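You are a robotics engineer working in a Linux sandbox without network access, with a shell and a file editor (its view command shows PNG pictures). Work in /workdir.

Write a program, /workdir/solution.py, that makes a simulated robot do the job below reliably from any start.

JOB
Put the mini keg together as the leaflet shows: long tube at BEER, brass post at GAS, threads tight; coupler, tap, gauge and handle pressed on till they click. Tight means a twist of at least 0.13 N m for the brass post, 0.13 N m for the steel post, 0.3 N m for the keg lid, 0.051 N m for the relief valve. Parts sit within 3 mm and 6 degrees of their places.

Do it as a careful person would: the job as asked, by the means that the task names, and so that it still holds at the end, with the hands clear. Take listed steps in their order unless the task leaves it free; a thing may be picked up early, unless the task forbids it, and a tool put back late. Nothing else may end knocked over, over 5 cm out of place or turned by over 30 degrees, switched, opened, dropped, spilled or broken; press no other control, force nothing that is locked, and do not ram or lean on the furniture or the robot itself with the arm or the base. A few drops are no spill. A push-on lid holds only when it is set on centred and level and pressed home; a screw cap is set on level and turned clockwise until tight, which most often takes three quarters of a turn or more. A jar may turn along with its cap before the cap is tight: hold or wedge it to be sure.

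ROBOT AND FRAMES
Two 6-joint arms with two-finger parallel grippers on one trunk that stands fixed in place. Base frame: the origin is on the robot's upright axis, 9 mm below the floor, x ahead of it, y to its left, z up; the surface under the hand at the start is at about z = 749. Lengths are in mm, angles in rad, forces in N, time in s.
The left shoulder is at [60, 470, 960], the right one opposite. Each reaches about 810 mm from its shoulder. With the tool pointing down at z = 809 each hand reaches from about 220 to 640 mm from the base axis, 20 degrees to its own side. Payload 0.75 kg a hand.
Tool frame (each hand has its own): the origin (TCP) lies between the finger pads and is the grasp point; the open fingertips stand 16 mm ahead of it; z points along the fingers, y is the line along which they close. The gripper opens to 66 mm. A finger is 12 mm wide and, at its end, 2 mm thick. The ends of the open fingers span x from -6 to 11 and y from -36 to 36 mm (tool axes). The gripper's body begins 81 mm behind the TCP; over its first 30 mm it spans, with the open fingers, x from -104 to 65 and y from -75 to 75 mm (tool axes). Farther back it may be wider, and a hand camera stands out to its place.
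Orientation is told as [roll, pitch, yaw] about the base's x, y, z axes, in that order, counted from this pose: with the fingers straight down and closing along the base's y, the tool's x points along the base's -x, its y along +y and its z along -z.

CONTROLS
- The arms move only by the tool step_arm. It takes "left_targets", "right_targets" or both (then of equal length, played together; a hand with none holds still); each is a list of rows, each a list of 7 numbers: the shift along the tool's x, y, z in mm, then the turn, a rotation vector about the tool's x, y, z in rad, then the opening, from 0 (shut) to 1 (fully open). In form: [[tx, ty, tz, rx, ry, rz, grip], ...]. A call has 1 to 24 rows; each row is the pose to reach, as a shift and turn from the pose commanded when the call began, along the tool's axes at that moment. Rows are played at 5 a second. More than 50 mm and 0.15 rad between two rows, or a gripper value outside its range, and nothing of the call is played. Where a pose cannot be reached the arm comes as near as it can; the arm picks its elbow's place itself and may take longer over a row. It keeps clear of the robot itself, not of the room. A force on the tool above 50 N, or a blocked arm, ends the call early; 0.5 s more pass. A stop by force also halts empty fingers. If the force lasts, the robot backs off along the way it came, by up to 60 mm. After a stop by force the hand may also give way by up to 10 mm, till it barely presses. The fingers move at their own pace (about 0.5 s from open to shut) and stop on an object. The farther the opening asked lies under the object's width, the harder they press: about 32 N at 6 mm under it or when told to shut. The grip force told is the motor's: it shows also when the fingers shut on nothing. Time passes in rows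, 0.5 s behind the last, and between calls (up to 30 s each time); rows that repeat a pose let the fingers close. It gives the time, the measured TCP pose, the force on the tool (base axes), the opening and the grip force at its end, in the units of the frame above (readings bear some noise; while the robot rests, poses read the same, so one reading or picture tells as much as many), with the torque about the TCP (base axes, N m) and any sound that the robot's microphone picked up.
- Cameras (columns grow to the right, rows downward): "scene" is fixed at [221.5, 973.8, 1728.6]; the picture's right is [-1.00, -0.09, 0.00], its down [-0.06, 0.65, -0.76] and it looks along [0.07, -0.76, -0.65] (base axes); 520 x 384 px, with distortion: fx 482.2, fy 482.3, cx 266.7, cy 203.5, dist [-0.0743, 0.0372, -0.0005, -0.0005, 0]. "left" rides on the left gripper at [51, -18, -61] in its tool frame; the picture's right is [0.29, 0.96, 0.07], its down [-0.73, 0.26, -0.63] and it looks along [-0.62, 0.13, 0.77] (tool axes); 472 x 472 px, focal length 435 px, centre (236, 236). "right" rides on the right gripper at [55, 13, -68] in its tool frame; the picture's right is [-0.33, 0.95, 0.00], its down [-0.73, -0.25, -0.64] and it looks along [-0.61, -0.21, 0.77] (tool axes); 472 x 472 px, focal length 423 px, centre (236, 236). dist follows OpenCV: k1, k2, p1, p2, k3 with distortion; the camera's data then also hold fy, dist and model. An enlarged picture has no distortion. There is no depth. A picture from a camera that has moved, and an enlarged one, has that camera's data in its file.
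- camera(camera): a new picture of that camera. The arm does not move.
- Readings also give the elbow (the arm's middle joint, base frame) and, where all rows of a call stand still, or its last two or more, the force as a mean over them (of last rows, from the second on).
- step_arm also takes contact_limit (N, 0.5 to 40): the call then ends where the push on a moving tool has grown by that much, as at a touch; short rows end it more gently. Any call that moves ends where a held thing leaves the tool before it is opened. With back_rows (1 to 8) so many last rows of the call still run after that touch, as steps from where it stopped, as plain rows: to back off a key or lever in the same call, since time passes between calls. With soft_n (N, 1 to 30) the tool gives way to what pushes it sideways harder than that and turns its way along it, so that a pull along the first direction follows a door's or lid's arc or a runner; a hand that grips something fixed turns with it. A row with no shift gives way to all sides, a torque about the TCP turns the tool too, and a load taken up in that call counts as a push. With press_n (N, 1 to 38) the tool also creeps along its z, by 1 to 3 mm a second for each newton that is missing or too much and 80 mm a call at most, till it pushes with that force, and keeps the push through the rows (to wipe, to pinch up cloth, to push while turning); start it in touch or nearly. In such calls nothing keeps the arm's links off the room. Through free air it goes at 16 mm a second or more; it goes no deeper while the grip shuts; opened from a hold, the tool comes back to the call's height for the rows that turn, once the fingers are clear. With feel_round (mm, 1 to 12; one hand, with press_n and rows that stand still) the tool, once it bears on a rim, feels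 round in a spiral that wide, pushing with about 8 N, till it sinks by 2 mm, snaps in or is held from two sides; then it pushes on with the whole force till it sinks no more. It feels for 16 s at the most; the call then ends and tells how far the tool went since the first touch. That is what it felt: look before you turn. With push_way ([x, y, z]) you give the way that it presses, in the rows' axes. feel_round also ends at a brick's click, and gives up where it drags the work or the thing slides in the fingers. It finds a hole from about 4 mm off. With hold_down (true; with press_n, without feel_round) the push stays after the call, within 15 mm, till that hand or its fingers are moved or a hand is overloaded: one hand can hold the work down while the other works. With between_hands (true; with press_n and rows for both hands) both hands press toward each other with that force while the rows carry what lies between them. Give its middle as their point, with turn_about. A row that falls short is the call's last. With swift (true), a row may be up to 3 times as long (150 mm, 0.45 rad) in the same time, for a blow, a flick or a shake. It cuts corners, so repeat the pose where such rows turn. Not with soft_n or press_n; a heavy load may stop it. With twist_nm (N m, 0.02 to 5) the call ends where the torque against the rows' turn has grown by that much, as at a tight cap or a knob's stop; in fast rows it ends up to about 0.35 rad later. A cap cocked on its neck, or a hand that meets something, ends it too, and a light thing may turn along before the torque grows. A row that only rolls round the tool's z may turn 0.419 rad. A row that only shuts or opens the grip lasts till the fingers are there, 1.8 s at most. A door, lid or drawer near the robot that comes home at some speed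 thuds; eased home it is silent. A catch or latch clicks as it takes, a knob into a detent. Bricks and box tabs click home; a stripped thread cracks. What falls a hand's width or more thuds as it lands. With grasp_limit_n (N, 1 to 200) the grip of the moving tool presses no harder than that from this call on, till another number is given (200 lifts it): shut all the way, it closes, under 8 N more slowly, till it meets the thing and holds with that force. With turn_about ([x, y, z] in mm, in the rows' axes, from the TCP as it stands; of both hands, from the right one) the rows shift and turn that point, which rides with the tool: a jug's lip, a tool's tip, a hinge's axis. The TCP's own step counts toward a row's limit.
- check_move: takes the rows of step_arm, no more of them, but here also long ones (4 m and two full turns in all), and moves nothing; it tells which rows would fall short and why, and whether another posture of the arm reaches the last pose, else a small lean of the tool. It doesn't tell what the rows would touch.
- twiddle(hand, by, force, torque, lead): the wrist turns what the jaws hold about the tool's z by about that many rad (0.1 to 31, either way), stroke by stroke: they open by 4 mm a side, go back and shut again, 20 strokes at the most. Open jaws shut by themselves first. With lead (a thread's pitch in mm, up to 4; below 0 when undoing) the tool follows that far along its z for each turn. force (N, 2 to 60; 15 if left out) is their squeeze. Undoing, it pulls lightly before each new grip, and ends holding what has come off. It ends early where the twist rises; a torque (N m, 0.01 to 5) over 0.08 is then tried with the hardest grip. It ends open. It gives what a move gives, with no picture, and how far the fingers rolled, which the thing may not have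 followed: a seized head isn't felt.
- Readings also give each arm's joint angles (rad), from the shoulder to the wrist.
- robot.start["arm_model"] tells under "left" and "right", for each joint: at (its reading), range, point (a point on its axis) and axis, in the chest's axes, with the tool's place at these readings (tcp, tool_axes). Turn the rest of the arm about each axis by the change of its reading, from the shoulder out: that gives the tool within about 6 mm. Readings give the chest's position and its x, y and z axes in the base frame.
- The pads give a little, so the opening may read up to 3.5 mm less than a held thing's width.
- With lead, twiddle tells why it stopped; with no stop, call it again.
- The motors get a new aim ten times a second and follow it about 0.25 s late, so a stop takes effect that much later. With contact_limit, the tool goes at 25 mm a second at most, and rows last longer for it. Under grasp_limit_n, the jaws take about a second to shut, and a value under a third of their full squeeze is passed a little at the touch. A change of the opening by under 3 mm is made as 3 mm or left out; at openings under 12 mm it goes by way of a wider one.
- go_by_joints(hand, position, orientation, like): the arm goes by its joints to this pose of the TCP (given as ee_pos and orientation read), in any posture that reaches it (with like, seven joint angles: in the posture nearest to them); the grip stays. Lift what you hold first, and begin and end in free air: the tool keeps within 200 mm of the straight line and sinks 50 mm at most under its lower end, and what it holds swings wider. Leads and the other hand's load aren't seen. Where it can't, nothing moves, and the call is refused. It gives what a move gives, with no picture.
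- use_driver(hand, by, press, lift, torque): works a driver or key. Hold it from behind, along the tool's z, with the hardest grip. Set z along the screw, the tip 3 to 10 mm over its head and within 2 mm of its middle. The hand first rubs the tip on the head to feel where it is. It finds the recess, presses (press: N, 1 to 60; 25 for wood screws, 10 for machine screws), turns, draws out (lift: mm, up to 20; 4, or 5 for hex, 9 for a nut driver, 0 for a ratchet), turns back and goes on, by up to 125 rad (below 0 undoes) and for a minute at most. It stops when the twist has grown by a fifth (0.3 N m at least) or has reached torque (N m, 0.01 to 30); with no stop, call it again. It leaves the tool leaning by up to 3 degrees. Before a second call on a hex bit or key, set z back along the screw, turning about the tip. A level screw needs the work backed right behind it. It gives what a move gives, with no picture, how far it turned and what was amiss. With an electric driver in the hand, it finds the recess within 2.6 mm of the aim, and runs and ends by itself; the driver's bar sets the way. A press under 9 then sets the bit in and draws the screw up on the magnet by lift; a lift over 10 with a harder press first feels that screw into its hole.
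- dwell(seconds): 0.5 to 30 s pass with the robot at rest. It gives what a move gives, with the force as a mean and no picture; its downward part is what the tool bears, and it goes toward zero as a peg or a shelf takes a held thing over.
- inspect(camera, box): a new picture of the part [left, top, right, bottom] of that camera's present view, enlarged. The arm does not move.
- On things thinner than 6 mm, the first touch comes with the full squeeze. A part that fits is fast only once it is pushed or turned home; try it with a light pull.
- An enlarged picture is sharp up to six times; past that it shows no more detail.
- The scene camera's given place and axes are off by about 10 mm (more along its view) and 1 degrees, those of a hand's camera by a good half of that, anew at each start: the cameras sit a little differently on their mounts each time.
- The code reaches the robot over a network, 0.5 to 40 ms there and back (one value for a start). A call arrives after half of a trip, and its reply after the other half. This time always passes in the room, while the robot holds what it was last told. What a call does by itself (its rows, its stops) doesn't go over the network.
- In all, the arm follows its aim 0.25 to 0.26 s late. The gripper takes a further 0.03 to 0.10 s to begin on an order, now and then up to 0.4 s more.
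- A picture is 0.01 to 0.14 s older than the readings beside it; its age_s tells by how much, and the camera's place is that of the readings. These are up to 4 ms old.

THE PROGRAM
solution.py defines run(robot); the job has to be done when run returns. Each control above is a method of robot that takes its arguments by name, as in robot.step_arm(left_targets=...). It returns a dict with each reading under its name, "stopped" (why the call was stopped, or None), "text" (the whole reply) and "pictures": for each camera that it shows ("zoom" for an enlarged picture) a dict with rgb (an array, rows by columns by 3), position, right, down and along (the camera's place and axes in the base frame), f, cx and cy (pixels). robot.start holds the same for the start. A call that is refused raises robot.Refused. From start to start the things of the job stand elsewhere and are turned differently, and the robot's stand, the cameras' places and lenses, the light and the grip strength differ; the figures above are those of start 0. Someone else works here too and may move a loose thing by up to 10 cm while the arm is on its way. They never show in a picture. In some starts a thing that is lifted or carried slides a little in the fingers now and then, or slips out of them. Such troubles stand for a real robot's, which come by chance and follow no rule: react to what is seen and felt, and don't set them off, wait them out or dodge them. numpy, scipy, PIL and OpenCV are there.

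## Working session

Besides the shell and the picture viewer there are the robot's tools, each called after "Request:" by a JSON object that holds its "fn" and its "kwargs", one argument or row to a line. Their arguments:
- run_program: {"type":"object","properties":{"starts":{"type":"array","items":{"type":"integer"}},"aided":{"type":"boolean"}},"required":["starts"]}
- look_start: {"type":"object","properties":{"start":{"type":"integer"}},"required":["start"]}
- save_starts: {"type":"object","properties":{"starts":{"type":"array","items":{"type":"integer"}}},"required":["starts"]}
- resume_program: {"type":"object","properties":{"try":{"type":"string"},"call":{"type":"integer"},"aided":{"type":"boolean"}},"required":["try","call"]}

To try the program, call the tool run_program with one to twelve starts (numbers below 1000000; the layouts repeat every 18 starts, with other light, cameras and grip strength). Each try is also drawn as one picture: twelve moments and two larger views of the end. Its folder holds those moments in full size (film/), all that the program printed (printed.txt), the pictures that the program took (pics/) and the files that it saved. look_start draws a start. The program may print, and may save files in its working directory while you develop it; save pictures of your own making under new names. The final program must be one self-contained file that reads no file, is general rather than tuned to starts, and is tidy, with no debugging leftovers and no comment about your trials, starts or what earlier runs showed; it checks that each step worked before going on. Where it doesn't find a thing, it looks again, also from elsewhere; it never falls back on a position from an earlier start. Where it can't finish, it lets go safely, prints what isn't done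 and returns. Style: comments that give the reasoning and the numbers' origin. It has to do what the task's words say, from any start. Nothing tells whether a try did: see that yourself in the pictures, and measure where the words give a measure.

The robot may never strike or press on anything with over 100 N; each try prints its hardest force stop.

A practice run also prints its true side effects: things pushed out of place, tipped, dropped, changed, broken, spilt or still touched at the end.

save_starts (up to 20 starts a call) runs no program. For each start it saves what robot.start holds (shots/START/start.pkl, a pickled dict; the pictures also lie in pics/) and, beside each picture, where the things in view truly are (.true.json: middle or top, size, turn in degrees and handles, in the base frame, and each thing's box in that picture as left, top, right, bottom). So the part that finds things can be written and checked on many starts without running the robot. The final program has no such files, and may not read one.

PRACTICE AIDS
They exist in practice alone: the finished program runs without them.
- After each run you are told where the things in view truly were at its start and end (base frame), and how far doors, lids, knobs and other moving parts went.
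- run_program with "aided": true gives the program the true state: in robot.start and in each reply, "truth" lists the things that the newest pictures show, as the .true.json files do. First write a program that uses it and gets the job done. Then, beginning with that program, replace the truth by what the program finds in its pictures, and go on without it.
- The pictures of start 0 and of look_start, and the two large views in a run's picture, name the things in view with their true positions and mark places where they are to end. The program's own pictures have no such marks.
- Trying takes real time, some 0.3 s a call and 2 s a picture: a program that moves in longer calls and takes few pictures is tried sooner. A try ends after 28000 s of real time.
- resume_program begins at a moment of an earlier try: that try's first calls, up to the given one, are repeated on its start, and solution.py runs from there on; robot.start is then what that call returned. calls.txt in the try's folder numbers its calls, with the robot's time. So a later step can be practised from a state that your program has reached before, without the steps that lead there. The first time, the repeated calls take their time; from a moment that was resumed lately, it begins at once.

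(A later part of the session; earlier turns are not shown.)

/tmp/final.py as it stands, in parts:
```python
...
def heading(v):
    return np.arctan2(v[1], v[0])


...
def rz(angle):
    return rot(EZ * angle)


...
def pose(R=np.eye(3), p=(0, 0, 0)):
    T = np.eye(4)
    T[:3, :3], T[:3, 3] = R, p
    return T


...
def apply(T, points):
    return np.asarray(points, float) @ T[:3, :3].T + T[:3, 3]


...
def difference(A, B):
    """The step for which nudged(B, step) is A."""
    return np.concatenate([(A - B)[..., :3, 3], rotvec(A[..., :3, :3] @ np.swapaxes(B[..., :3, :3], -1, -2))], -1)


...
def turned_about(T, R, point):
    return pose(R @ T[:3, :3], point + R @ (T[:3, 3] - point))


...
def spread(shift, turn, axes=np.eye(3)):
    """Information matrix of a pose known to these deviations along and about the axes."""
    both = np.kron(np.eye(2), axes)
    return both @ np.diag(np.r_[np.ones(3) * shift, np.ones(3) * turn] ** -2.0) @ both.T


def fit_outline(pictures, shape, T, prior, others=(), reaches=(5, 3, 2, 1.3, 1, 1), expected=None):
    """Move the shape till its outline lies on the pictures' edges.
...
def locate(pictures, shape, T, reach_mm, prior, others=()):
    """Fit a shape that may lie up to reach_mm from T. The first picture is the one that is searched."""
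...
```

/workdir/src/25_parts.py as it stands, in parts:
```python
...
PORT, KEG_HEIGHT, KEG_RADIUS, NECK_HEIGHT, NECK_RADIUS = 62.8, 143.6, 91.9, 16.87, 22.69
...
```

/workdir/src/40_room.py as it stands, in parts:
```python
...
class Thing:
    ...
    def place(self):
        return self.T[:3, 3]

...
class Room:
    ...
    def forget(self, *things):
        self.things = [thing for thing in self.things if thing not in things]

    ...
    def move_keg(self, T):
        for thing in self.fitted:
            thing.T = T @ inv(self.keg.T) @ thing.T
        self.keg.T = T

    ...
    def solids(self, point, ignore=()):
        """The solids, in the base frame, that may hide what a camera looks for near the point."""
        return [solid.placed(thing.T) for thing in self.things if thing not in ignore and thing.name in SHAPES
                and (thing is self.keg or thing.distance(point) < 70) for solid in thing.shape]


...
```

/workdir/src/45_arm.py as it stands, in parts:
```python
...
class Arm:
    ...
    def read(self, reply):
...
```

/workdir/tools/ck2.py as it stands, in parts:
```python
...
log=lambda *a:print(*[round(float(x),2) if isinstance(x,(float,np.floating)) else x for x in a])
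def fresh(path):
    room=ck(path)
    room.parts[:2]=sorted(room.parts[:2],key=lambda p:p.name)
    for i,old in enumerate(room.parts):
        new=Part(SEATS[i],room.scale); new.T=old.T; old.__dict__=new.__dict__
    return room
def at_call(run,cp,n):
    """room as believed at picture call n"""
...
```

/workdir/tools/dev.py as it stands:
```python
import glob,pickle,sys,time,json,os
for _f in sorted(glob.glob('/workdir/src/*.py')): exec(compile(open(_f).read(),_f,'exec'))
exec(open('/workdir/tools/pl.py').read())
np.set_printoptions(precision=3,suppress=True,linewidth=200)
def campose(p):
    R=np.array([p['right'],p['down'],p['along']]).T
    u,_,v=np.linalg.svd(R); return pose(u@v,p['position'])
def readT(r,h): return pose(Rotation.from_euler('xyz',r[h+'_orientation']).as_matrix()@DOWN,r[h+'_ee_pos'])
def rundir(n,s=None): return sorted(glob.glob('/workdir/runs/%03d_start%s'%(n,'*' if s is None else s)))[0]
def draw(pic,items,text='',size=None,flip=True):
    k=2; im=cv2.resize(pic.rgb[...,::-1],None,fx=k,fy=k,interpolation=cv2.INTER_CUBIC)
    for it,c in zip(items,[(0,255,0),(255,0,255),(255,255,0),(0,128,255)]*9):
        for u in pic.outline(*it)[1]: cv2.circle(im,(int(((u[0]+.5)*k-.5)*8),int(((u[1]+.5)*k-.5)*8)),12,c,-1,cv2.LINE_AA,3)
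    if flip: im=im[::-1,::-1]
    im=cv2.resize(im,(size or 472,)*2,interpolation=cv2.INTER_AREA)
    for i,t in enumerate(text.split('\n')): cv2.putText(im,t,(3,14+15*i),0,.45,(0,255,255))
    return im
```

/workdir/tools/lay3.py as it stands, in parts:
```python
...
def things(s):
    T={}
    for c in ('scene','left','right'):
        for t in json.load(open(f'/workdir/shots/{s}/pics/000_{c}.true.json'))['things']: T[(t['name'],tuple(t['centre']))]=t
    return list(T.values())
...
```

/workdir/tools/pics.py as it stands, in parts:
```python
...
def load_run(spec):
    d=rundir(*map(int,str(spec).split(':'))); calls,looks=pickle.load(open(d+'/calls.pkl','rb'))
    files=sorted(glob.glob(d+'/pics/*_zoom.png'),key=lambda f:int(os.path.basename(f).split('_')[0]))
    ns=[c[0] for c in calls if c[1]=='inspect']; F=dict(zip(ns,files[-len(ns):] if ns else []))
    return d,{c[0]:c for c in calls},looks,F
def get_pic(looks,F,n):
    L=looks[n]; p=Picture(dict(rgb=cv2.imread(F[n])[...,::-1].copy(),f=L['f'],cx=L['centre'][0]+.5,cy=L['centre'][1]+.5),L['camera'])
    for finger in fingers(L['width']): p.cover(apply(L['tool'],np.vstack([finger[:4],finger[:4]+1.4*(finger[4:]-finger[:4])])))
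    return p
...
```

```bash
cd /workdir; tools/L 052 81 1297 1345 | cut -c1-150; sed -n 1,60p src/25_parts.py; sed -n 60,123p src/25_parts.py | grep -n "THREADS" -A8; cat src/55_recognise.py | sed -n 70,113p; sed -n 1,59p src/30_picture.py; cat tools/ck.py
```

```text
#1297 squeeze lid 57.4 58.21 [-0.10 -0.00 0.]
#1299 tighten 1 [0.00 -0.1 -0.00 -0. -0. 0.] [1.8 1.9 3.5] 0.23 57.4
#1300 tighten 2 [0.10 0.00 -0.1 0. 0. -0.00] [2.6 4. 9.6] 0.35 57.4
#1301 tighten 3 [-0.10 0.00 -0.40 -0. 0. -0.03] [0.7 0.6 6.2] 0.35 57.1
#1302 tighten 4 [-0.10 -0.19 -0.80 -0.00 -0. -0.05] [1.6 2.5 8.4] 0.27 57.1
#1303 tighten 5 [-0.20 -0.19 -1.21 -0.00 -0.00 -0.08] [0.7 1.2 9.5] 0.19 56.8
#1304 tighten 6 [-0.81 -0.09 -1.41 -0.00 0. -0.10] [1.8 3.1 8.1] 0.14 56.8
#1305 tighten 7 [-0.91 -0.09 -1.62 -0.00 0.00 -0.12] [0.2 2.5 8.3] 0.07 56.5
#1306 tighten 8 [-1.00 0.00 -1.92 -0.00 0.00 -0.14] [1.2 1.9 11.1] 0.08 56.3
#1307 tighten 9 [-1.02 0.30 -2.00 -0.00 -0.00 -0.15] [2.8 3.6 12.1] 0.33 56.3
#1308 tighten 10 [-1.12 0.20 -2.02 -0.00 -0.00 -0.16] [-0.8 -2.5 4.4] 0.43 56.3
#1309 tighten 11 [-1.42 0.00 -2.02 -0.00 0.00 -0.19] [0.2 -0.8 5.] 0.39 56.3
#1310 tighten 12 [-1.13 0.61 -2.09 -0.00 -0.00 -0.20] [1.9 4. 11.3] 0.42 56.3
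#1311 tighten 13 [-1.32 0.50 -2.10 -0.00 0. -0.22] [-1.1 -3.7 4.5] 0.45 56.3
#1312 tighten 14 [-1.52 0.00 -2.12 -0.00 0.00 -0.24] [-4.3 -6.5 2.5] 0.39 56.3
#1313 tighten 15 [-1.13 0.91 -1.99 -0.00 -0. -0.26] [2.8 4.4 12.2] 0.46 56.3
#1314 tighten 16 [-1.42 0.60 -1.91 -0.00 0.00 -0.28] [-3.7 -5.6 0.9] 0.42 56.3
#1315 tighten 17 [-1.73 0.30 -2.22 -0.00 0.00 -0.30] [-3.4 -6.4 3.1] 0.37 56.3
#1316 tighten 18 [-2.03 0.40 -2.32 -0.00 0.00 -0.32] [0.7 0.5 5.] 0.39 56.3
#1317 tighten 19 [-1.73 0.80 -2.20 -0.00 -0. -0.34] [1.1 1.8 5.1] 0.38 56.3
#1318 tighten 20 [-1.93 0.50 -2.21 -0.00 0. -0.36] [-3.4 -6. 2.6] 0.38 56.3
#1319 tighten 21 [-1.84 0.70 -2.20 -0.00 -0.00 -0.38] [0.8 -0.2 5.8] 0.44 56.3
#1320 tighten 22 [-1.83 0.70 -2.20 -0.00 0.00 -0.40] [-0.5 -0.7 4.9] 0.43 56.3
#1321 tighten 23 [-2.03 0.50 -2.21 -0.00 0. -0.42] [-3.6 -6.4 2.5] 0.37 56.3
#1322 tighten 24 [-2.34 0.80 -2.11 -0.00 0.00 -0.44] [0.2 0.1 5.7] 0.39 56.3
#1322 stroke lid True 2 -2.39 0.39 [3.64 -3.73 -2.90]
#1331 keg 0.41 291.51 [-0.51 -0.43 0.01]
#1331 keg 0.62 352.52 [-0.54 -0.53 -0.27]
#1331 on seat lid 0.53 476.32 0.99 [0.39 5.21 0.01 -3.13]
#1332 TRUTH lid [([325.0, -21.0, 913.0], -176.0, 0, [901.0, 926.0])]
#1332 TRUTH keg [([325.0, -21.0, 830.0], -129.0, 0, [746.0, 913.0])]
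#1333 CHECKPOINT p7 1333
#1333 ===== valve
#1333 stand [330. 20. 895.97] 0.0 1.15 1.37 []
#1339 examine valve 0.71 [0.61 0.76 0.89] [-0.56 0.47 0.07] [-1. 0. -0.00]
#1339 plan valve left 1.93 True tilt 1.22 18.89 [326.80 -16.93 923.40] 1.0
#1341 relook 0.75 96.34 [-0.3 -0.01 -0.24 0.00 -0.00 -0.00]
#1343 aim [0.19 0.41 0.03]
#1344 in [-0.41 -0.77 0.03]
# ---------------------------------------------------------------------------
# The parts, measured in close-up pictures of the smallest kit. All parts of a
# kit share one scale, which the calibration finds. A part's origin is the middle
# of the end that goes on first, and its z points up once it is fitted. Barb,
# spout and dial point along -y. The keg's origin is the middle of its top face,
# and its x points from GAS to BEER.
# ---------------------------------------------------------------------------
PORT, KEG_HEIGHT, KEG_RADIUS, NECK_HEIGHT, NECK_RADIUS = 62.8, 143.6, 91.9, 16.87, 22.69


def rod(start, end, radius, rim, colour):
    way = np.subtract(end, start)
    rows = [(radius, 0, 0, colour), (radius, norm(way), rim, colour), (0, norm(way), 0, colour)]
    return Solid(rows, pose(swing(EZ, unit(way)), start))


def port_shape(x, colour):
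    return Solid([(17.57, 0, 1, colour), (12.83, 0, 0.4, "steel"), (12.83, 1.7, 0, "steel"), (12.33, 2.2, 0.4, "steel"),
                  (6.85, 2.2, 0, "steel"), (6.85, 10.28, 0, "steel"), (5.95, 11.18, 0.3, "steel"),
                  (4.24, 11.18, 1, "hole"), (4.24, 0, 0, "hole")], at(x, 0, 0))


def tube_shape(length):
    return [Solid([(0, 0, 0, "steel"), (3.79, 0, 0.5, "steel"), (3.79, length - 1.93, 0, "steel"),
                   (6.485, length - 1.93, 0.5, "steel"), (6.485, length, 1, "steel"), (3.4, length, 0.6, "hole"),
                   (3.4, length - 9, 0, "hole")])]


def post_shape(metal):
    return [Solid([(7.47, 0, 0, metal), (10.5, 0, 0.7, metal), (10.5, 13.24, 0.7, metal), (9.14, 13.24, 0, metal)], sides=6),
            Solid([(7.47, 8, 0, "hole"), (7.47, 0, 1, metal), (9.14, 0, 0, metal), (9.14, 13.24, 0.3, metal),
                   (9.14, 23.14, 1, "black"), (9.14, 24.86, 1, metal), (9.14, 30.38, 0, metal), (7.87, 31.55, 0.3, metal),
                   (4.18, 31.55, 0.7, "hole"), (4.18, 27, 0, "hole")])]


def socket_body(colour):
    return Solid([(10.78, 15, 0, "hole"), (10.78, 0, 1, colour), (15.1, 0, 0.7, colour), (15.1, 11.48, 0.5, colour),
                  (13.23, 11.48, 0, colour), (13.23, 18.78, 0.3, colour), (13.23, 40.18, 0.3, colour),
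                  (10.46, 43.09, 0.3, colour), (3.75, 43.09, 0.3, "steel"), (3.75, 53, 0, "steel"),
                  (3.15, 53.64, 0.4, "steel"), (0, 53.64, 0, "steel")])


SHAPES = {
    "keg": [Solid([(0, -KEG_HEIGHT, 0, "black"), (90.4, -KEG_HEIGHT, 0, "black"), (KEG_RADIUS, -142.1, 0, "black"),
                   (KEG_RADIUS, -122.6, 0, "black"), (90.26, -121.6, 0.5, "steel")]
                  + [(80.81 + 9.45 * np.cos(a), 9.45 * (np.sin(a) - 1), 0, "steel") for a in np.linspace(0, np.pi / 2, 6)]
                  + [(22.69, 0, 0, "steel"), (22.69, 15.97, 0, "steel"), (21.93, 16.87, 0.4, "steel"),
                     (19.72, 16.87, 1, "hole"), (19.72, 0, 0, "hole")]),
            port_shape(-PORT, "yellow"), port_shape(PORT, "black")],
    "short tube": tube_shape(44.89),
    "long tube": tube_shape(143.2),
    "poppet": [Solid([(0, 0, 0, "steel"), (1.3, 0, 0, "steel"), (2.3, 1, 0.3, "steel"), (2.3, 5.55, 0, "steel"),
                      (4.7, 5.55, 0, "steel"), (5.25, 6.1, 0.3, "steel"), (5.25, 8.05, 0.3, "steel"), (5.2, 19.45, 1, "red"),
                      (5.2, 21.39, 0.2, "red"), (3.6, 23.1, 0, "red"), (2.9, 23.1, 1, "steel"), (2, 25.87, 0.4, "steel"),
                      (0, 25.87, 0, "steel")])],
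    "brass post": post_shape("brass"),
    "steel post": post_shape("steel"),
    "seal": [Solid([(23.72, 0.3, 0, "red"), (24, 0, 0, "red"), (27.45, 0, 0, "red"), (27.75, 0.3, 0, "red"),
                    (27.75, 4.45, 0, "red"), (27.45, 4.75, 0.3, "red"), (24, 4.75, 0.3, "red"), (23.72, 4.45, 0, "red"),
                    (23.72, 0.3, 0, "red"), (24, 0, 0, "red")])],
61:THREADS = {"brass post": POST_THREAD, "steel post": POST_THREAD,
62-           "lid": (0.3, 9, (6, 55.6), (6, 55.6)), "valve": (0.051, 7, (5, 18.05), (5, 18.05))}
63-# Push fits: the height of the face that the fingertips press on, and how far they are open there, to clear a stud.
64-PUSHES = {"coupler": (43.09, 13), "tap": (43.09, 13), "gauge": (53.64, 4), "handle": (62.93, 3)}
        T, shifts = shifted(T, EZ * heights[0]), np.vstack([offsets + EZ * (height - heights[0]) for height in heights])
        middle, total = apply(T, part.middle), 0
        for picture, cell in zip(pictures, cells):
            slides = (picture.project(middle + shifts) - picture.project(middle)) / cell
            far = int(min(np.abs(slides).max() + 1, FARTHEST_SLIDE))
            total = total + sample(slide_scores(picture, part.shape, T, far, (), cell), slides + far) / len(pictures)
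        starts.append((total.max(), shifted(T, shifts[total.argmax()])))
    starts = sorted(starts, key=lambda start: -start[0])[:10]
    starts = [(score * (0.3 + 0.7 * colour_match(pictures, part, T, others)), T) for score, T in starts]
    best = Fit(part.T)
    for score, T in sorted(starts, key=lambda start: -start[0])[:3]:
        if score > 0.2:
            leaning = part.name == "seal" and T[2, 2] < 0.99  # then its tilt is only a guess
            fit = refine(pictures, part.shape, T, spread([5, 5, 0.7], [0.03, 0.03, 0.2]) / (8 if leaning else 1), others)
            fit.parts = score, fit.score, colour_match(pictures, part, fit.T, others)
            fit.score *= (0.3 + 0.7 * colour_match(pictures, part, fit.T, others)) * ramp(fit.count, 15, 68)  # little in view tells little
            # The rack's brown sides and edges can pass for a part that would lie inside it.
            upper = apply(fit.T, part.skin[part.skin[:, 2] > (0.7 * part.length if fit.T[2, 2] > 0.9 else 0)][::10])
            if all(holder.shape[0].distance(apply(inv(holder.T), upper)).min() > -3 for holder in room.holders):
                best = max(best, fit, key=lambda fit: fit.score)
    return best


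def spot_keg(room, picture):
    """The best fit of the keg anywhere in a picture: first the round body, then the heading, by the yellow ring."""
    body, top = room.keg.shape[:1], room.keg.place[2]
    level = spread([30, 30, 30], [0.04, 0.04, 0.15])
    starts = []
    for place in picture.on_level(list(itertools.product(*np.outer(picture.size, np.linspace(0.1, 0.9, 5)))), top):
        for score, shift in slide(picture, body, at(*place), 70, cell=7):
            starts.append((score, at(*picture.on_level(picture.project(place) + shift, top))))
    around = spins(EZ, np.arange(12) * np.pi / 6)[..., 0]
    ring = (around * 15.2 - PORT * EX) * room.scale
    yellow = hue(picture.logs)[..., 1] * picture.free
    best = Fit(room.keg.T)
    for _, T in sorted(starts, key=lambda start: -start[0])[:4]:
        T = fit_outline([picture], body, T, level, (), (12, 9, 6, 4, 3, 2, 1.3)).T
        T = max((T @ pose(rz(yaw)) for yaw in np.arange(0, 2 * np.pi, 0.03)),
                key=lambda turned: sample(yellow, picture.project(apply(turned, ring))).mean())
        fit = fit_outline([picture], room.keg.shape, T, level)
        rings = [np.percentile(sample(yellow, picture.project(apply(fit.T, ring * side))), 70) for side in (1, -1)]
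        if rings[0] > rings[1] + 0.3 and fit.count > 100:
            best = max(best, fit, key=lambda fit: fit.score)
    return best
# ---------------------------------------------------------------------------
# Pictures, and fitting a shape's outline to their edges.
# ---------------------------------------------------------------------------
UNSEEN = 0.25  # the score of an outline point that cannot be seen
FARTHEST_SLIDE = 45  # in cells; farther off, an outline's perspective no longer holds


class Picture:
    """A hand camera's picture, with the camera's pose as well as it is known."""

    def __init__(self, data, camera):
        self.rgb, self.camera = data["rgb"], camera
        self.f = data["f"]
        self.centre = np.array([data["cx"], data["cy"]]) - 0.5  # counted from the first pixel's middle
        self.size = np.array(self.rgb.shape[1::-1])
        self.free = np.ones(self.rgb.shape[:2], np.uint8)  # 0 where a finger covers the view
        # Colour differences count double: mirror-like parts differ little from the wood in brightness.
        mix = np.float32([[0.33, 0.33, 0.33], [1, -1, 0], [0.5, 0.5, -1]])
        smooth = cv2.GaussianBlur(cv2.transform(self.rgb.astype(np.float32), mix), (0, 0), 1.0)
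        self.slopes = [cv2.Sobel(smooth, cv2.CV_32F, *order, scale=0.125) for order in ((1, 0), (0, 1))]
        self.logs = np.log(cv2.GaussianBlur(self.rgb.astype(np.float32), (0, 0), 1.2) + 8)
        self.cache = {}

    @property
    def eye(self):
        return self.camera[:3, 3]

    def project(self, points):
        local = apply(inv(self.camera), points)
        return local[..., :2] / np.maximum(local[..., 2:], 1.0) * self.f + self.centre

    def ray(self, pixels):
        flat = (np.asarray(pixels, float) - self.centre) / self.f
        return flat @ self.camera[:3, :2].T + self.camera[:3, 2]

    def on_level(self, pixels, z):
        ray = self.ray(pixels)
        return self.eye + ray * ((z - self.eye[2]) / np.minimum(ray[..., 2:], -0.02))

    def mm_per_pixel(self, point):
        return max((point - self.eye) @ self.camera[:3, 2], 20.0) / self.f

    def cover(self, corners):
        """Mark what lies behind a convex body as unseen."""
        hull = cv2.convexHull(np.clip(self.project(corners), -2e4, 2e4).astype(np.int32))
        cv2.fillConvexPoly(self.free, hull, 0)
        cv2.polylines(self.free, [hull], True, 0, int(4 + self.f / 120))

    def shows(self, pixels, margin=3):
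        inside = ((pixels > margin) & (pixels < self.size - 1 - margin)).all(-1)
        index = np.clip(np.round(pixels), 0, self.size - 1).astype(int)
        return inside & (self.free[index[..., 1], index[..., 0]] > 0)

    def outline(self, shape, T, others=(), gap_px=5.0):
        """The visible outline of the shape at T: points, pixels, pixel normals, weights."""
        eye = apply(inv(T), self.eye)
        rows = np.vstack([solid.outline(eye, gap_px * self.mm_per_pixel(T[:3, 3])) for solid in shape])
        rows = rows[self.shows(self.project(apply(T, rows[:, :3])))]
        lifted = rows[:, :3] + 0.12 * rows[:, 6:9]  # off the surface, so that it does not hide its own edge
exec(open('/workdir/tools/pics.py').read()); exec(open('/workdir/exp/harness.py').read())
def ck(path): return loads(open('/workdir/runs/'+path,'rb').read())[1]
```

```bash
cd /workdir; cat tools/pics.py | head -60; cat > /tmp/t.py <<'E'
exec(open('/workdir/tools/ck2.py').read())
for n,ns in ((589,[589]),(635,[635]),(673,[671,673]),(679,[677,679]),(683,[683])):
    room,P=at_call('052_start80','p3',635 if n>635 else n); pics=P(*ns); keg=room.keg; start=keg.T
    room.fitted=[p for p in room.parts[:5]]
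    post=apply(keg.T,[-PORT*room.scale,0,0])
    print(n,keg.place.round(1),np.degrees(heading(keg.T[:3,0])).round(1))
    for turn in (0,-.12,-.24,-.36,-.48,-.6,-.72):
        room.move_keg(turned_about(start,rz(turn),post))
        fit=locate(pics,keg.shape,keg.T,4,spread([4,4,0.01],[1e-4,1e-4,0.08]),room.solids(keg.place,[keg]))
        print('  ',turn,round(fit.score,2),round(fit.count),difference(fit.T,start)[[0,1,5]].round(2))
E
python3 /tmp/t.py
```

```text
#!/usr/bin/env python3
"""pics.py RUN[:start] cols size calls... [-o] -> /tmp/m.png ; pictures by CALL number (a-b ranges); -o overlays the model as believed at the time"""
exec(open('/workdir/tools/dev.py').read())
def load_run(spec):
    d=rundir(*map(int,str(spec).split(':'))); calls,looks=pickle.load(open(d+'/calls.pkl','rb'))
    files=sorted(glob.glob(d+'/pics/*_zoom.png'),key=lambda f:int(os.path.basename(f).split('_')[0]))
    ns=[c[0] for c in calls if c[1]=='inspect']; F=dict(zip(ns,files[-len(ns):] if ns else []))
    return d,{c[0]:c for c in calls},looks,F
def get_pic(looks,F,n):
    L=looks[n]; p=Picture(dict(rgb=cv2.imread(F[n])[...,::-1].copy(),f=L['f'],cx=L['centre'][0]+.5,cy=L['centre'][1]+.5),L['camera'])
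    for finger in fingers(L['width']): p.cover(apply(L['tool'],np.vstack([finger[:4],finger[:4]+1.4*(finger[4:]-finger[:4])])))
    return p
if __name__=='__main__' and 'pics.py' in sys.argv[0]:
    d,C,looks,F=load_run(sys.argv[1]); ims=[]
    for a in sys.argv[4:]:
        if a=='-o': continue
        r=list(map(int,a.split('-')))
        for n in sorted(F):
            if r[0]<=n<=r[-1] and n in looks:
                L=looks[n]; p=get_pic(looks,F,n); it=[(placed(SHAPES[k],np.eye(4),L['scale']),T) for k,T,h in L['things'] if k in SHAPES] if '-o' in sys.argv else []
                ims.append(draw(p,it,'%d %s'%(n,L['side']),int(sys.argv[3])))
    grid(ims,int(sys.argv[2])); print(len(ims))
589 [286.1 -85.3 879.1] 12.9
   0 0.69 170 [-0.37 -0.46  0.01]
   -0.12 0.69 169 [-0.33 -0.55  0.01]
   -0.24 0.47 162 [  1.52 -14.7   -0.22]
   -0.36 0.52 136 [  0.99 -23.39  -0.35]
   -0.48 0.54 128 [ -0.28 -30.29  -0.46]
   -0.6 0.54 123 [ -2.5  -37.48  -0.58]
   -0.72 0.56 115 [ -6.15 -45.54  -0.72]
635 [285.7 -85.8 879.1] 13.3
   0 0.68 156 [0.18 0.27 0.02]
   -0.12 0.69 153 [ 1.66 -7.5  -0.11]
   -0.24 0.72 154 [  2.05 -19.71  -0.3 ]
   -0.36 0.68 155 [  1.54 -24.56  -0.37]
   -0.48 0.68 151 [  0.42 -30.46  -0.47]
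   -0.6 0.67 148 [ -1.98 -38.22  -0.59]
   -0.72 0.64 154 [ -5.05 -45.1   -0.71]
673 [285.7 -85.8 879.1] 13.3
   0 0.25 485 [ 1.05 -1.58 -0.01]
   -0.12 0.22 491 [ 1.9  -6.2  -0.09]
   -0.24 0.24 495 [  2.01 -24.51  -0.37]
   -0.36 0.43 522 [ -1.85 -38.54  -0.6 ]
   -0.48 0.69 526 [ -2.87 -41.27  -0.65]
   -0.6 0.69 532 [ -2.84 -41.26  -0.65]
   -0.72 0.69 537 [ -2.87 -41.27  -0.65]
679 [285.7 -85.8 879.1] 13.3
   0 0.24 477 [0.81 0.36 0.02]
   -0.12 0.24 495 [ 1.37 -2.03 -0.02]
   -0.24 0.2 527 [  2.84 -17.16  -0.25]
   -0.36 0.28 502 [ -3.04 -37.99  -0.53]
   -0.48 0.66 485 [ -2.52 -41.47  -0.65]
   -0.6 0.67 480 [ -2.53 -41.48  -0.65]
   -0.72 0.67 483 [ -2.53 -41.48  -0.65]
683 [285.7 -85.8 879.1] 13.3
   0 0.15 299 [ 1.21 -0.1   0.01]
   -0.12 0.14 302 [ 2.76 -8.98 -0.13]
   -0.24 0.14 306 [  3.07 -14.63  -0.22]
   -0.36 0.23 330 [ -0.84 -38.02  -0.47]
   -0.48 0.52 320 [ -2.18 -41.29  -0.57]
   -0.6 0.69 309 [ -2.21 -41.37  -0.65]
   -0.72 0.69 308 [ -2.24 -41.37  -0.65]
```

```bash
cd /workdir; grep -n "^LIFT\|LIFT =\|LIFT,\|BACK_OFF" src/60_grasps.py | head -4; cat > /tmp/t.py <<'E'
exec(open('/workdir/tools/ck2.py').read())
import re
out=[]
for d in sorted(glob.glob('/workdir/runs/05[12]_start*')+glob.glob('/workdir/runs/047_start*')):
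    C={c[0]:c for c in pickle.load(open(d+'/calls.pkl','rb'))[0]}
    plan=None
    for l in open(d+'/log.txt'):
        if ' relook ' in l: plan=True
        elif ' squeeze ' in l and plan:
            plan=None; n=int(l.split()[0][1:])
            if n+1 not in C or C[n+1][1]!='step_arm': continue
            s='left' if 'left_targets' in C[n+1][2] else 'right'
            a,b=C[n][3],C[n+1][3]
            out.append((b[s+'_contact_force'][2],b[s+'_ee_pos'][2]-a[s+'_ee_pos'][2],d[-11:],n,l.split()[3]))
        elif 'TROUBLE' in l: plan=None
out.sort()
print(len(out)); 
for o in out[:12]: print(np.round(o[:2],1),o[2:])
A=np.array([o[:2] for o in out]); print(np.percentile(A,[0,1,5,50,95,100],axis=0).T.round(1))
print([o for o in out if o[3]==690])
out.sort(key=lambda o:o[1])
for o in out[:8]: print(np.round(o[:2],1),o[2:])
C={c[0]:c for c in pickle.load(open('/workdir/runs/052_start80/calls.pkl','rb'))[0]}
for n in range(689,703):
    if 'right_ee_pos' in C[n][3]: print(n,C[n][1],C[n][3]['right_ee_pos'],C[n][3]['right_contact_force'],C[n][3]['right_torque'],C[n][3]['right_grip_width'])
for n in sorted(C):
    if C[n][3].get('stopped') and n>690: print(n,C[n][3]['stopped'][:100])
E
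python3 /tmp/t.py; cat src/40_room.py; sed -n 60,123p src/25_parts.py
```

```text
6:BACK_OFF = 40.0  # the hand comes and goes along its fingers from this far
7:LIFT = 45.0  # clears the rack, which is up to 33 mm high
75:def reach_costs(arm, tools, openings, rise, ignore, back=BACK_OFF):
163:            here, there, _ = reach(part.T, LIFT, every & (part.in_hand is None), play)
512
[-20.7  29.3] ('052_start80', 690, 'brass')
[-6.  43.8] ('052_start75', 1435, 'tap')
[-5.9 40.7] ('052_start75', 1077, 'lid')
[-5.9 43.3] ('047_start59', 817, 'lid')
[-5.9 43.5] ('051_start70', 891, 'lid')
[-5.9 43.8] ('052_start76', 747, 'lid')
[-5.7 42. ] ('047_start60', 849, 'lid')
[-5.7 43.1] ('047_start52', 887, 'lid')
[-5.6 42.4] ('052_start82', 997, 'lid')
[-5.6 43.2] ('052_start77', 856, 'lid')
[-5.6 43.7] ('052_start69', 878, 'lid')
[-5.6 44.1] ('052_start74', 322, 'short')
[[-20.7  -5.9  -5.1  -3.4  -2.3   0.9]
 [ 29.3  40.9  42.3  44.1  46.   48. ]]
[(-20.7, 29.299999999999955, '052_start80', 690, 'brass'), (-3.8, 43.39999999999998, '047_start52', 690, 'steel')]
[-20.7  29.3] ('052_start80', 690, 'brass')
[-0.8 35.3] ('047_start54', 487, 'brass')
[ 0.7 38.6] ('051_start63', 368, 'coupler')
[-3.6 40.4] ('051_start64', 1211, 'valve')
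[-5.9 40.7] ('052_start75', 1077, 'lid')
[-3.4 40.9] ('051_start64', 767, 'steel')
[-4.4 41.3] ('051_start65', 1046, 'lid')
[-5.2 41.6] ('052_start82', 201, 'brass')
689 go_by_joints [218.9, -113.6, 917.0] [-0.3, -0.4, -1.6] [0.11, -0.03, -0.04] 32.6
690 step_arm [218.9, -113.6, 917.0] [0.8, 0.1, 0.0] [-0.02, 0.2, 0.01] 17.3
691 step_arm [221.0, -115.8, 946.3] [2.5, 0.3, -20.7] [0.59, 0.01, -0.01] 17.4
692 step_arm [219.3, -116.3, 947.1] [1.3, 1.9, -24.4] [0.6, 0.01, 0.14] 17.4
693 step_arm [219.2, -116.3, 947.2] [2.1, 0.8, -25.9] [0.55, 0.01, 0.08] 17.4
698 step_arm [219.1, -116.4, 947.3] [1.9, 2.2, -26.8] [0.56, 0.03, 0.01] 17.4
699 step_arm [215.5, -119.4, 950.1] [4.7, 0.3, -6.5] [0.08, 0.12, 0.06] 17.8
700 step_arm [215.5, -119.4, 950.0] [3.9, 0.8, -7.4] [0.14, 0.1, 0.06] 17.8
701 step_arm [329.1, -405.8, 1082.5] [4.1, 1.9, -8.7] [-0.09, 0.13, 0.01] 17.3
702 step_arm [322.5, -430.1, 1089.4] [3.9, 2.0, -8.0] [-0.23, 0.21, -0.01] 17.0
699 stopped in row 4 (right hand): the force on the tool passed its limit at 50 N (the readings are from
748 stopped in row 8 (right hand): the force on the tool passed its limit at 93 N (the readings are from
751 stopped in row 14 (right hand): the held thing left the tool; the commanded pose is now the measured
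# ---------------------------------------------------------------------------
# What stands on the table, and how far an arm is from it.
# ---------------------------------------------------------------------------
STAND = 177.0  # the robot's own platform, a slab from z = 772 to 840, reaches this far ahead


class Trouble(Exception):
    """A step did not work."""


class Lost(Trouble):
    """A part is not in the fingers as it should be."""


class NoWay(Trouble):
    """An arm finds no free way to a posture."""


class Unreachable(Trouble):
    """No grasp brings a part to where it should go."""


class Thing:
    """A part or an obstacle. While a hand holds it, in_hand is its pose in that tool's frame."""

    def __init__(self, name, shape, T=np.eye(4)):
        self.name, self.shape, self.T = name, shape, T
        self.in_hand = None
        self.extent = max(solid.extent for solid in shape)

    @property
    def place(self):
        return self.T[:3, 3]

    def distance(self, points):
        local = apply(inv(self.T), points)
        return np.min([solid.distance(local) for solid in self.shape], axis=0)


def sized(name, scale):
    return placed(SHAPES[name], np.eye(4), scale)


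class Part(Thing):
    def __init__(self, seat, scale):
        super().__init__(seat.name, sized(seat.name, scale))
        self.seat = seat
        self.clicked = self.done = False
        self.skin, self.normals, self.colours = map(np.concatenate, zip(*[solid.surface(1.2) for solid in self.shape]))
        self.length = self.skin[:, 2].max()
        self.middle = EZ * self.length / 2
        self.shunned = []  # the arms and tool poses that failed with it
        self.perched = False  # whether it was just seen sitting wrongly on its seat
        self.cramped = False  # whether the hands lacked the room to get at it
        # Points on the rims and along the axis stand for the part when it is carried past things.
        around = spins(EZ, np.arange(8) * np.pi / 4)[..., 0]
        points = np.vstack([apply(solid.frame, np.vstack([around * r + EZ * z for r, z in zip(solid.r, solid.z)]
                                                         + [EZ * z for z in np.arange(solid.z.min(), solid.z.max(), 15)]))
                            for solid in self.shape])
        points = points[np.unique(np.round(points / 4), axis=0, return_index=True)[1]]
        self.balls = np.c_[points, np.zeros(len(points))]
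        # Its resting poses on the level z = 0, with the middle of its axis over the origin.
        turns = [ry(tilt) @ rz(spin) for tilt, spin in np.radians(RESTS[self.name])]
        self.rests = [pose(R, [-R[0, 2] * self.length / 2, 0, -(self.skin @ R[2]).min()]) for R in turns]

    @property
    def centre(self):
        return apply(self.T, self.middle)

    @contextlib.contextmanager
    def trying(self, arm, tool):
        """Shun a tool pose from now on, unless what is tried in it works."""
        self.shunned.append((arm, tool))
        yield
        self.shunned.pop()


class Room:
    def __init__(self):
        self.table = 760.0  # the highest that the task allows, till the calibration has measured it
        self.scale = 1.07  # the middle of the kits' sizes, likewise
        self.things = [Thing("stand", [box(400, 1600, 68)], at(STAND - 200, 0, 772)),
                       Thing("mast", [box(400, 600, 1200)], at(-250, 0, 700))]
        self.keg = Thing("keg", sized("keg", self.scale), at(450, 0, 749 + KEG_HEIGHT * self.scale))  # till it is seen
        self.things.append(self.keg)
        # What may stand on a table that has not been surveyed: parts up to the long tube's height, and the leaflet behind.
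        self.unknown = [Thing("parts", [box(700, 1500, 190)], at(540, 0, 760)), Thing("far", [box(300, 1500, 290)], at(760, 0, 760))]
        self.arms = []
        self.holders = []  # the rack and the drying board
        self.parts = []  # in the leaflet's order; those whose places are known are also among the things
        self.fitted = []  # the parts that are on their seats
        self.top = self.backdrop = None  # where the table's top is, and what stands behind it
        self.at_work = None  # the part that is being fitted
        self.chance = np.random.default_rng(0)

    @property
    def loose(self):
        return [part for part in self.parts if part not in self.fitted]

    @contextlib.contextmanager
    def unsurveyed(self):
        """Keep the arms high for a while."""
        self.things += self.unknown
        try:
            yield
        finally:
            self.forget(*self.unknown)

    def forget(self, *things):
        self.things = [thing for thing in self.things if thing not in things]

    def seat_pose(self, seat, height):
        return self.keg.T @ at(seat.x * self.scale, 0, height * self.scale)

    def move_keg(self, T):
        for thing in self.fitted:
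            thing.T = T @ inv(self.keg.T) @ thing.T
        self.keg.T = T

    def clearance(self, balls, ignore=(), enough=60.0):
        """For each set of balls, the smallest distance to the table and to what is not in a hand."""
        gaps = np.minimum(balls[..., 2] - balls[..., 3] - self.table, enough) if "table" not in ignore else (
            np.full(balls.shape[:-1], enough))
        for thing in self.things:
            if thing.in_hand is None and thing not in ignore:
                near = norm(balls[..., :3] - thing.place) - balls[..., 3] < thing.extent + enough
                if near.any():
                    gaps[near] = np.minimum(gaps[near], thing.distance(balls[near][:, :3]) - balls[near][:, 3])
        return gaps.min(-1)

    def solids(self, point, ignore=()):
        """The solids, in the base frame, that may hide what a camera looks for near the point."""
        return [solid.placed(thing.T) for thing in self.things if thing not in ignore and thing.name in SHAPES
                and (thing is self.keg or thing.distance(point) < 70) for solid in thing.shape]


def carried(balls, T):
    """The balls at each of the poses T."""
    points = balls[..., :3] @ np.swapaxes(T[..., :3, :3], -1, -2) + T[..., None, :3, 3]
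    return np.concatenate([points, np.broadcast_to(balls[..., 3:], points.shape[:-1] + (1,))], -1)
                    (23.72, 0.3, 0, "red"), (24, 0, 0, "red")])],
    "lid": [Solid([(23, 0, 0, "steel"), (27.8, 0, 0.5, "steel"), (27.8, 14.79, 1, "steel"), (26.2, 17.02, 1, "steel"),
                   (3.78, 17.02, 0, "steel"), (3.78, 23.2, 0, "steel"), (3.1, 23.95, 0.3, "steel"), (0, 23.95, 0, "steel")])],
    "valve": [Solid([(4.2, 6, 0, "hole"), (4.2, 0, 1, "blue"), (8.95, 0, 0.7, "blue"), (9.03, 8.3, 0.2, "blue"),
                     (9.03, 16.01, 0.5, "blue"), (5.62, 19.98, 0.5, "blue"), (1.68, 19.98, 0.7, "steel"),
                     (1.68, 24.92, 0.4, "steel"), (0, 24.92, 0, "steel")])],
    "coupler": [socket_body("grey"), rod((0, -12, 31.46), (0, -28.64, 31.46), 4.35, 0.5, "steel")],
    "tap": [socket_body("black"), rod((0, -12, 32.63), (0, -36.78, 32.63), 3.82, 0, "steel"),
            rod((0, -36.78, 32.63), (0, -44.23, 18.09), 3.82, 0.5, "steel")],
    "gauge": [Solid([(4.4, 8, 0, "hole"), (4.4, 0, 1, "brass"), (8.19, 0, 0.7, "brass"), (8.19, 11.06, 0.7, "brass"),
                     (5.82, 11.06, 0, "brass"), (5.82, 16, 0, "brass")]),
              Solid([(0, -8.57, 0, "black"), (17.21, -8.57, 0.4, "black"), (19.1, -6.68, 0.4, "black"),
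                     (19.1, 8.57, 1, "white"), (0, 8.57, 0, "white")], pose(rx(np.pi / 2), (0, 0, 34.54)))],
    "handle": [Solid([(4.2, 8, 0, "hole"), (4.2, 0, 1, "steel"), (8.15, 0, 0.7, "steel"), (8.15, 11.03, 1, "wood"),
                      (11.5, 55.51, 0, "wood"), (10.49, 60.23, 0.2, "wood"), (6.84, 62.93, 0.2, "wood"),
                      (0, 62.93, 0, "wood")])],
    "rack": [box(199.7, 57, 28.5)],
    "board": [box(209.1, 66.6, 9.5), box(65, 4.7, 17, -66, 10.5), box(65, 4.7, 17, -66, -10.5),
              rod((10, 0, 9.5), (10, 0, 19), 3.8, 1, "wood"), rod((76, 0, 9.5), (76, 0, 19), 3.8, 1, "wood")],
}
SLOTS = (-78, -26, 26, 78)  # the rack's holes
RACKED = {"short tube": 4, "long tube": 4, "poppet": 23}  # how high over the table these stand in them

# How a part can rest: its axis' tilt from upright and its spin about that axis, in degrees.
RESTS = {
    "short tube": [(0, 0), (86.4, 0), (180, 0)], "long tube": [(0, 0), (88.9, 0)], "poppet": [(0, 0), (90, 0)],
    "brass post": [(0, 0), (90, 0), (180, 0)], "steel post": [(0, 0), (90, 0), (180, 0)], "lid": [(0, 0)],
    "seal": [(tilt, 0) for tilt in range(0, 50, 12)],  # when it falls, it may lean on something
    "valve": [(0, 0), (90, 0)], "coupler": [(0, 0), (93.4, 20), (93.4, 160)], "tap": [(0, 0), (93.8, 14), (93.8, 166)],
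    "gauge": [(0, 0), (90, 90), (90, -90)], "handle": [(0, 0), (86.4, 0)],
}
# Where the fingers may pinch a part: the height on its axis, the width there, and what speaks against it. The short
# tube's flange, the posts' hexagon and the gauge's rim and stem hold less steadily than the rest.
POST_PINCHES = [(23.5, 18.3, 0), (7, 21, 1), (7, 23.8, 1)]
SOCKET_PINCHES = [(34, 26.45, 0), (26, 26.45, 0), (19.5, 26.45, 0), (7, 30.2, 0)]
PINCHES = {
    "short tube": [(27, 7.58, 0), (30, 7.58, 0), (34, 7.58, 0), (32, 11.6, 3)], "long tube": [(122, 7.58, 0)],
    "poppet": [(17, 10.5, 0)], "brass post": POST_PINCHES, "steel post": POST_PINCHES,
    "seal": [(6.9, 4.5, 0), (7.6, 4.5, 2)], "lid": [(9, 55.6, 0)], "valve": [(11, 18.05, 0)], "coupler": SOCKET_PINCHES, "tap": SOCKET_PINCHES,
    "gauge": [(34.5, 17.14, 0), (34.5, 38.2, 0.3), (7.5, 16.4, 1)], "handle": [(35, 20.3, 0)],
}
SEAL_WALL = 25.6  # the soft seal stays round only if it is pinched by its wall, this far from its axis
# How the seal may come to sit on the neck: how far off its axis, how high, and how tilted (rad), by the shapes of both.
SEAL_SITS = [(0, 0, 0), (0, 9, 0), (3, 17, 0), (1, 6, 0.22), (1, 9, 0.27), (3, 9.5, 0.37), (8, 11, 0.45), (15, 11.5, 0.47),
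             (25, 12, 0.5)]
POINTED = ("coupler", "tap", "gauge")  # the parts whose spin shows in the leaflet's view from above
TOPPLY = ("long tube", "poppet")  # these do not stand by themselves

# The leaflet's steps. Each seat has its x on the keg and three heights of the part's origin over the keg's top: where
# it first meets its seat, where the fingers let it go, and where it ends once it has dropped, been screwed or clicked.
Seat = collections.namedtuple("Seat", "name x entry loose home")
SEATS = [Seat("long tube", PORT, 11.2, -99, -130.1), Seat("short tube", -PORT, 11.2, -5, -31.8),
         Seat("poppet", -PORT, 13.1, 7.5, 7.5), Seat("poppet", PORT, 13.1, 7.5, 7.5),
         Seat("brass post", -PORT, 33.5, 6.6, 2.3), Seat("steel post", PORT, 33.5, 6.6, 2.3),
         Seat("seal", 0, 19.5, 17.5, 0), Seat("lid", 0, 16.9, 9.5, 4.4), Seat("valve", 0, 28.4, 26.2, 21.4),
         Seat("coupler", -PORT, 34, 17.1, 16.3), Seat("tap", PORT, 34, 17.1, 16.3),
         Seat("gauge", -PORT, 70, 60, 59.4), Seat("handle", PORT, 70, 60, 59.4)]
# Threads: the twist that the job asks for (N m), the squeeze (N) for running it down, and the fingertips' height on the
# part with its width there, for running it down and for tightening it. Pads slip on a post's barrel, not on its hexagon.
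POST_THREAD = (0.13, 10, (18, 18.3), (5, 22.6))
THREADS = {"brass post": POST_THREAD, "steel post": POST_THREAD,
           "lid": (0.3, 9, (6, 55.6), (6, 55.6)), "valve": (0.051, 7, (5, 18.05), (5, 18.05))}
# Push fits: the height of the face that the fingertips press on, and how far they are open there, to clear a stud.
PUSHES = {"coupler": (43.09, 13), "tap": (43.09, 13), "gauge": (53.64, 4), "handle": (62.93, 3)}
```

```bash
cd /workdir; cat > /tmp/t.py <<'E'
exec(open('/workdir/tools/ck2.py').read())
import re,sys
out=[]
for st in sys.argv[1:]:
    run='052_start'+st
    d,C,looks,F=load_run('52:'+st); room=fresh(run+'/ck_found.pkl')
    seen={}
    for l in open(d+'/log.txt'):
        w=l.split()
        if len(w)>3 and w[2]=='keg' : seen[int(w[0][1:])]=(float(w[3]),float(w[4]))
    for n,(sc,cnt) in seen.items():
        if sc<=0.5: continue
        ns=[n-3,n-1] if all(k in looks for k in (n-3,n-2,n-1)) else [n] if n-1 not in looks else None
        if ns is None: continue
        nxt=min([k for k in looks if k>n],default=None)
        if nxt is None: continue
        left=list(room.parts); room.forget(*room.parts)
        for name,T,h in looks[n]['things']:
            if name=='keg': room.keg.T=T
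            p=next((p for p in left if p.name==name),None)
            if p: left.remove(p); p.T=T; p.in_hand=None; room.things.append(p)
        pics=[get_pic(looks,F,k) for k in ns]; keg=room.keg; oth=room.solids(keg.place,[keg])
        fit=locate(pics,keg.shape,keg.T,8,spread([8,8,0.01],[1e-4,1e-4,0.08]),oth)
        if fit.score<0.5: continue
        r=[fit_outline(pics,keg.shape[1:],fit.T@pose(rz(a)),spread(0.5,0.002),oth,(2,1.3,1)) for a in (0,0.15,-0.3,0.6)]
        out.append((int(st),n,len(ns),fit.score,r[0].count,*[x.score for x in r]))
A=np.array(out); np.save('/tmp/ports%s.npy'%sys.argv[1],A)
E
(python3 /tmp/t.py 65 66 69 74 75 76 & python3 /tmp/t.py 77 78 79 80 81 82; wait); python3 - <<'E'
import numpy as np
np.set_printoptions(suppress=True,linewidth=150)
A=np.vstack([np.load('/tmp/ports65.npy'),np.load('/tmp/ports77.npy')]); print(len(A))
print(np.percentile(A[:,3:],[0,1,5,50,95,99,100],axis=0).round(2))
print(A[np.argsort(A[:,5])[:14]].round(2))
E
```

```text
Traceback (most recent call last):
  File "/tmp/t.py", line 10, in <module>
    if len(w)>3 and w[2]=='keg' : seen[int(w[0][1:])]=(float(w[3]),float(w[4]))
                                                       ~~~~~^^^^^^
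ValueError: could not convert string to float: 'left'
Traceback (most recent call last):
  File "/tmp/t.py", line 10, in <module>
    if len(w)>3 and w[2]=='keg' : seen[int(w[0][1:])]=(float(w[3]),float(w[4]))
                                                       ~~~~~^^^^^^
ValueError: could not convert string to float: 'left'
Traceback (most recent call last):
  File "<stdin>", line 3, in <module>
FileNotFoundError: [Errno 2] No such file or directory: '/tmp/ports65.npy'
```

```bash
cd /workdir; grep -m2 " keg 0" runs/052_start80/log.txt; sed -i "s/if len(w)>3 and w\[2\]=='keg' :/if len(w)>3 and w[2]=='keg' and w[3][0] in '01':/; s/float(w\[3\]),float(w\[4\])/float(w[3]),0/" /tmp/t.py
(python3 /tmp/t.py 65 66 69 74 75 76 & python3 /tmp/t.py 77 78 79 80 81 82; wait); python3 - <<'E'
import numpy as np
np.set_printoptions(suppress=True,linewidth=150)
A=np.vstack([np.load('/tmp/ports65.npy'),np.load('/tmp/ports77.npy')]); print(len(A))
print(np.percentile(A[:,3:],[0,1,5,50,95,99,100],axis=0).round(2))
print(A[np.argsort(A[:,5])[:14]].round(2))
E
```

```text
#233 486   keg 0.732 268.286 [ 0.233 -0.401 -0.002]
#255 505   keg 0.779 368.275 [-0.002 -0.033  0.001]
1030
[[  0.5   20.35   0.4    0.     0.     0.  ]
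 [  0.53  28.41   0.51   0.04   0.01   0.  ]
 [  0.59  48.83   0.59   0.06   0.03   0.01]
 [  0.75 120.51   0.79   0.11   0.07   0.04]
 [  0.86 216.79   0.87   0.17   0.13   0.08]
 [  0.9  254.05   0.91   0.22   0.16   0.1 ]
 [  0.95 281.78   0.99   0.56   0.24   0.15]]
[[  76.    876.      2.      0.5   126.67    0.4     0.12    0.07    0.07]
 [  65.    580.      2.      0.51  154.22    0.41    0.06    0.17    0.03]
 [  81.    882.      2.      0.65  125.77    0.46    0.07    0.09    0.06]
 [  80.    340.      2.      0.65  194.55    0.48    0.13    0.07    0.05]
 [  76.    855.      2.      0.53  138.63    0.48    0.13    0.1     0.06]
 [  81.    461.      2.      0.59  130.52    0.48    0.04    0.09    0.01]
 [  75.    409.      2.      0.59  156.02    0.48    0.11    0.06    0.05]
 [  65.   1222.      2.      0.52  107.49    0.49    0.07    0.06    0.03]
 [  78.    312.      2.      0.55  218.93    0.5     0.24    0.14    0.09]
 [  76.    796.      2.      0.52  139.26    0.5     0.13    0.03    0.09]
 [  76.    863.      2.      0.55  153.04    0.51    0.15    0.09    0.07]
 [  74.   1024.      2.      0.58   77.06    0.51    0.13    0.05    0.03]
 [  76.    778.      2.      0.53  138.89    0.52    0.14    0.06    0.07]
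 [  78.    328.      2.      0.55  217.33    0.52    0.24    0.16    0.07]]
```

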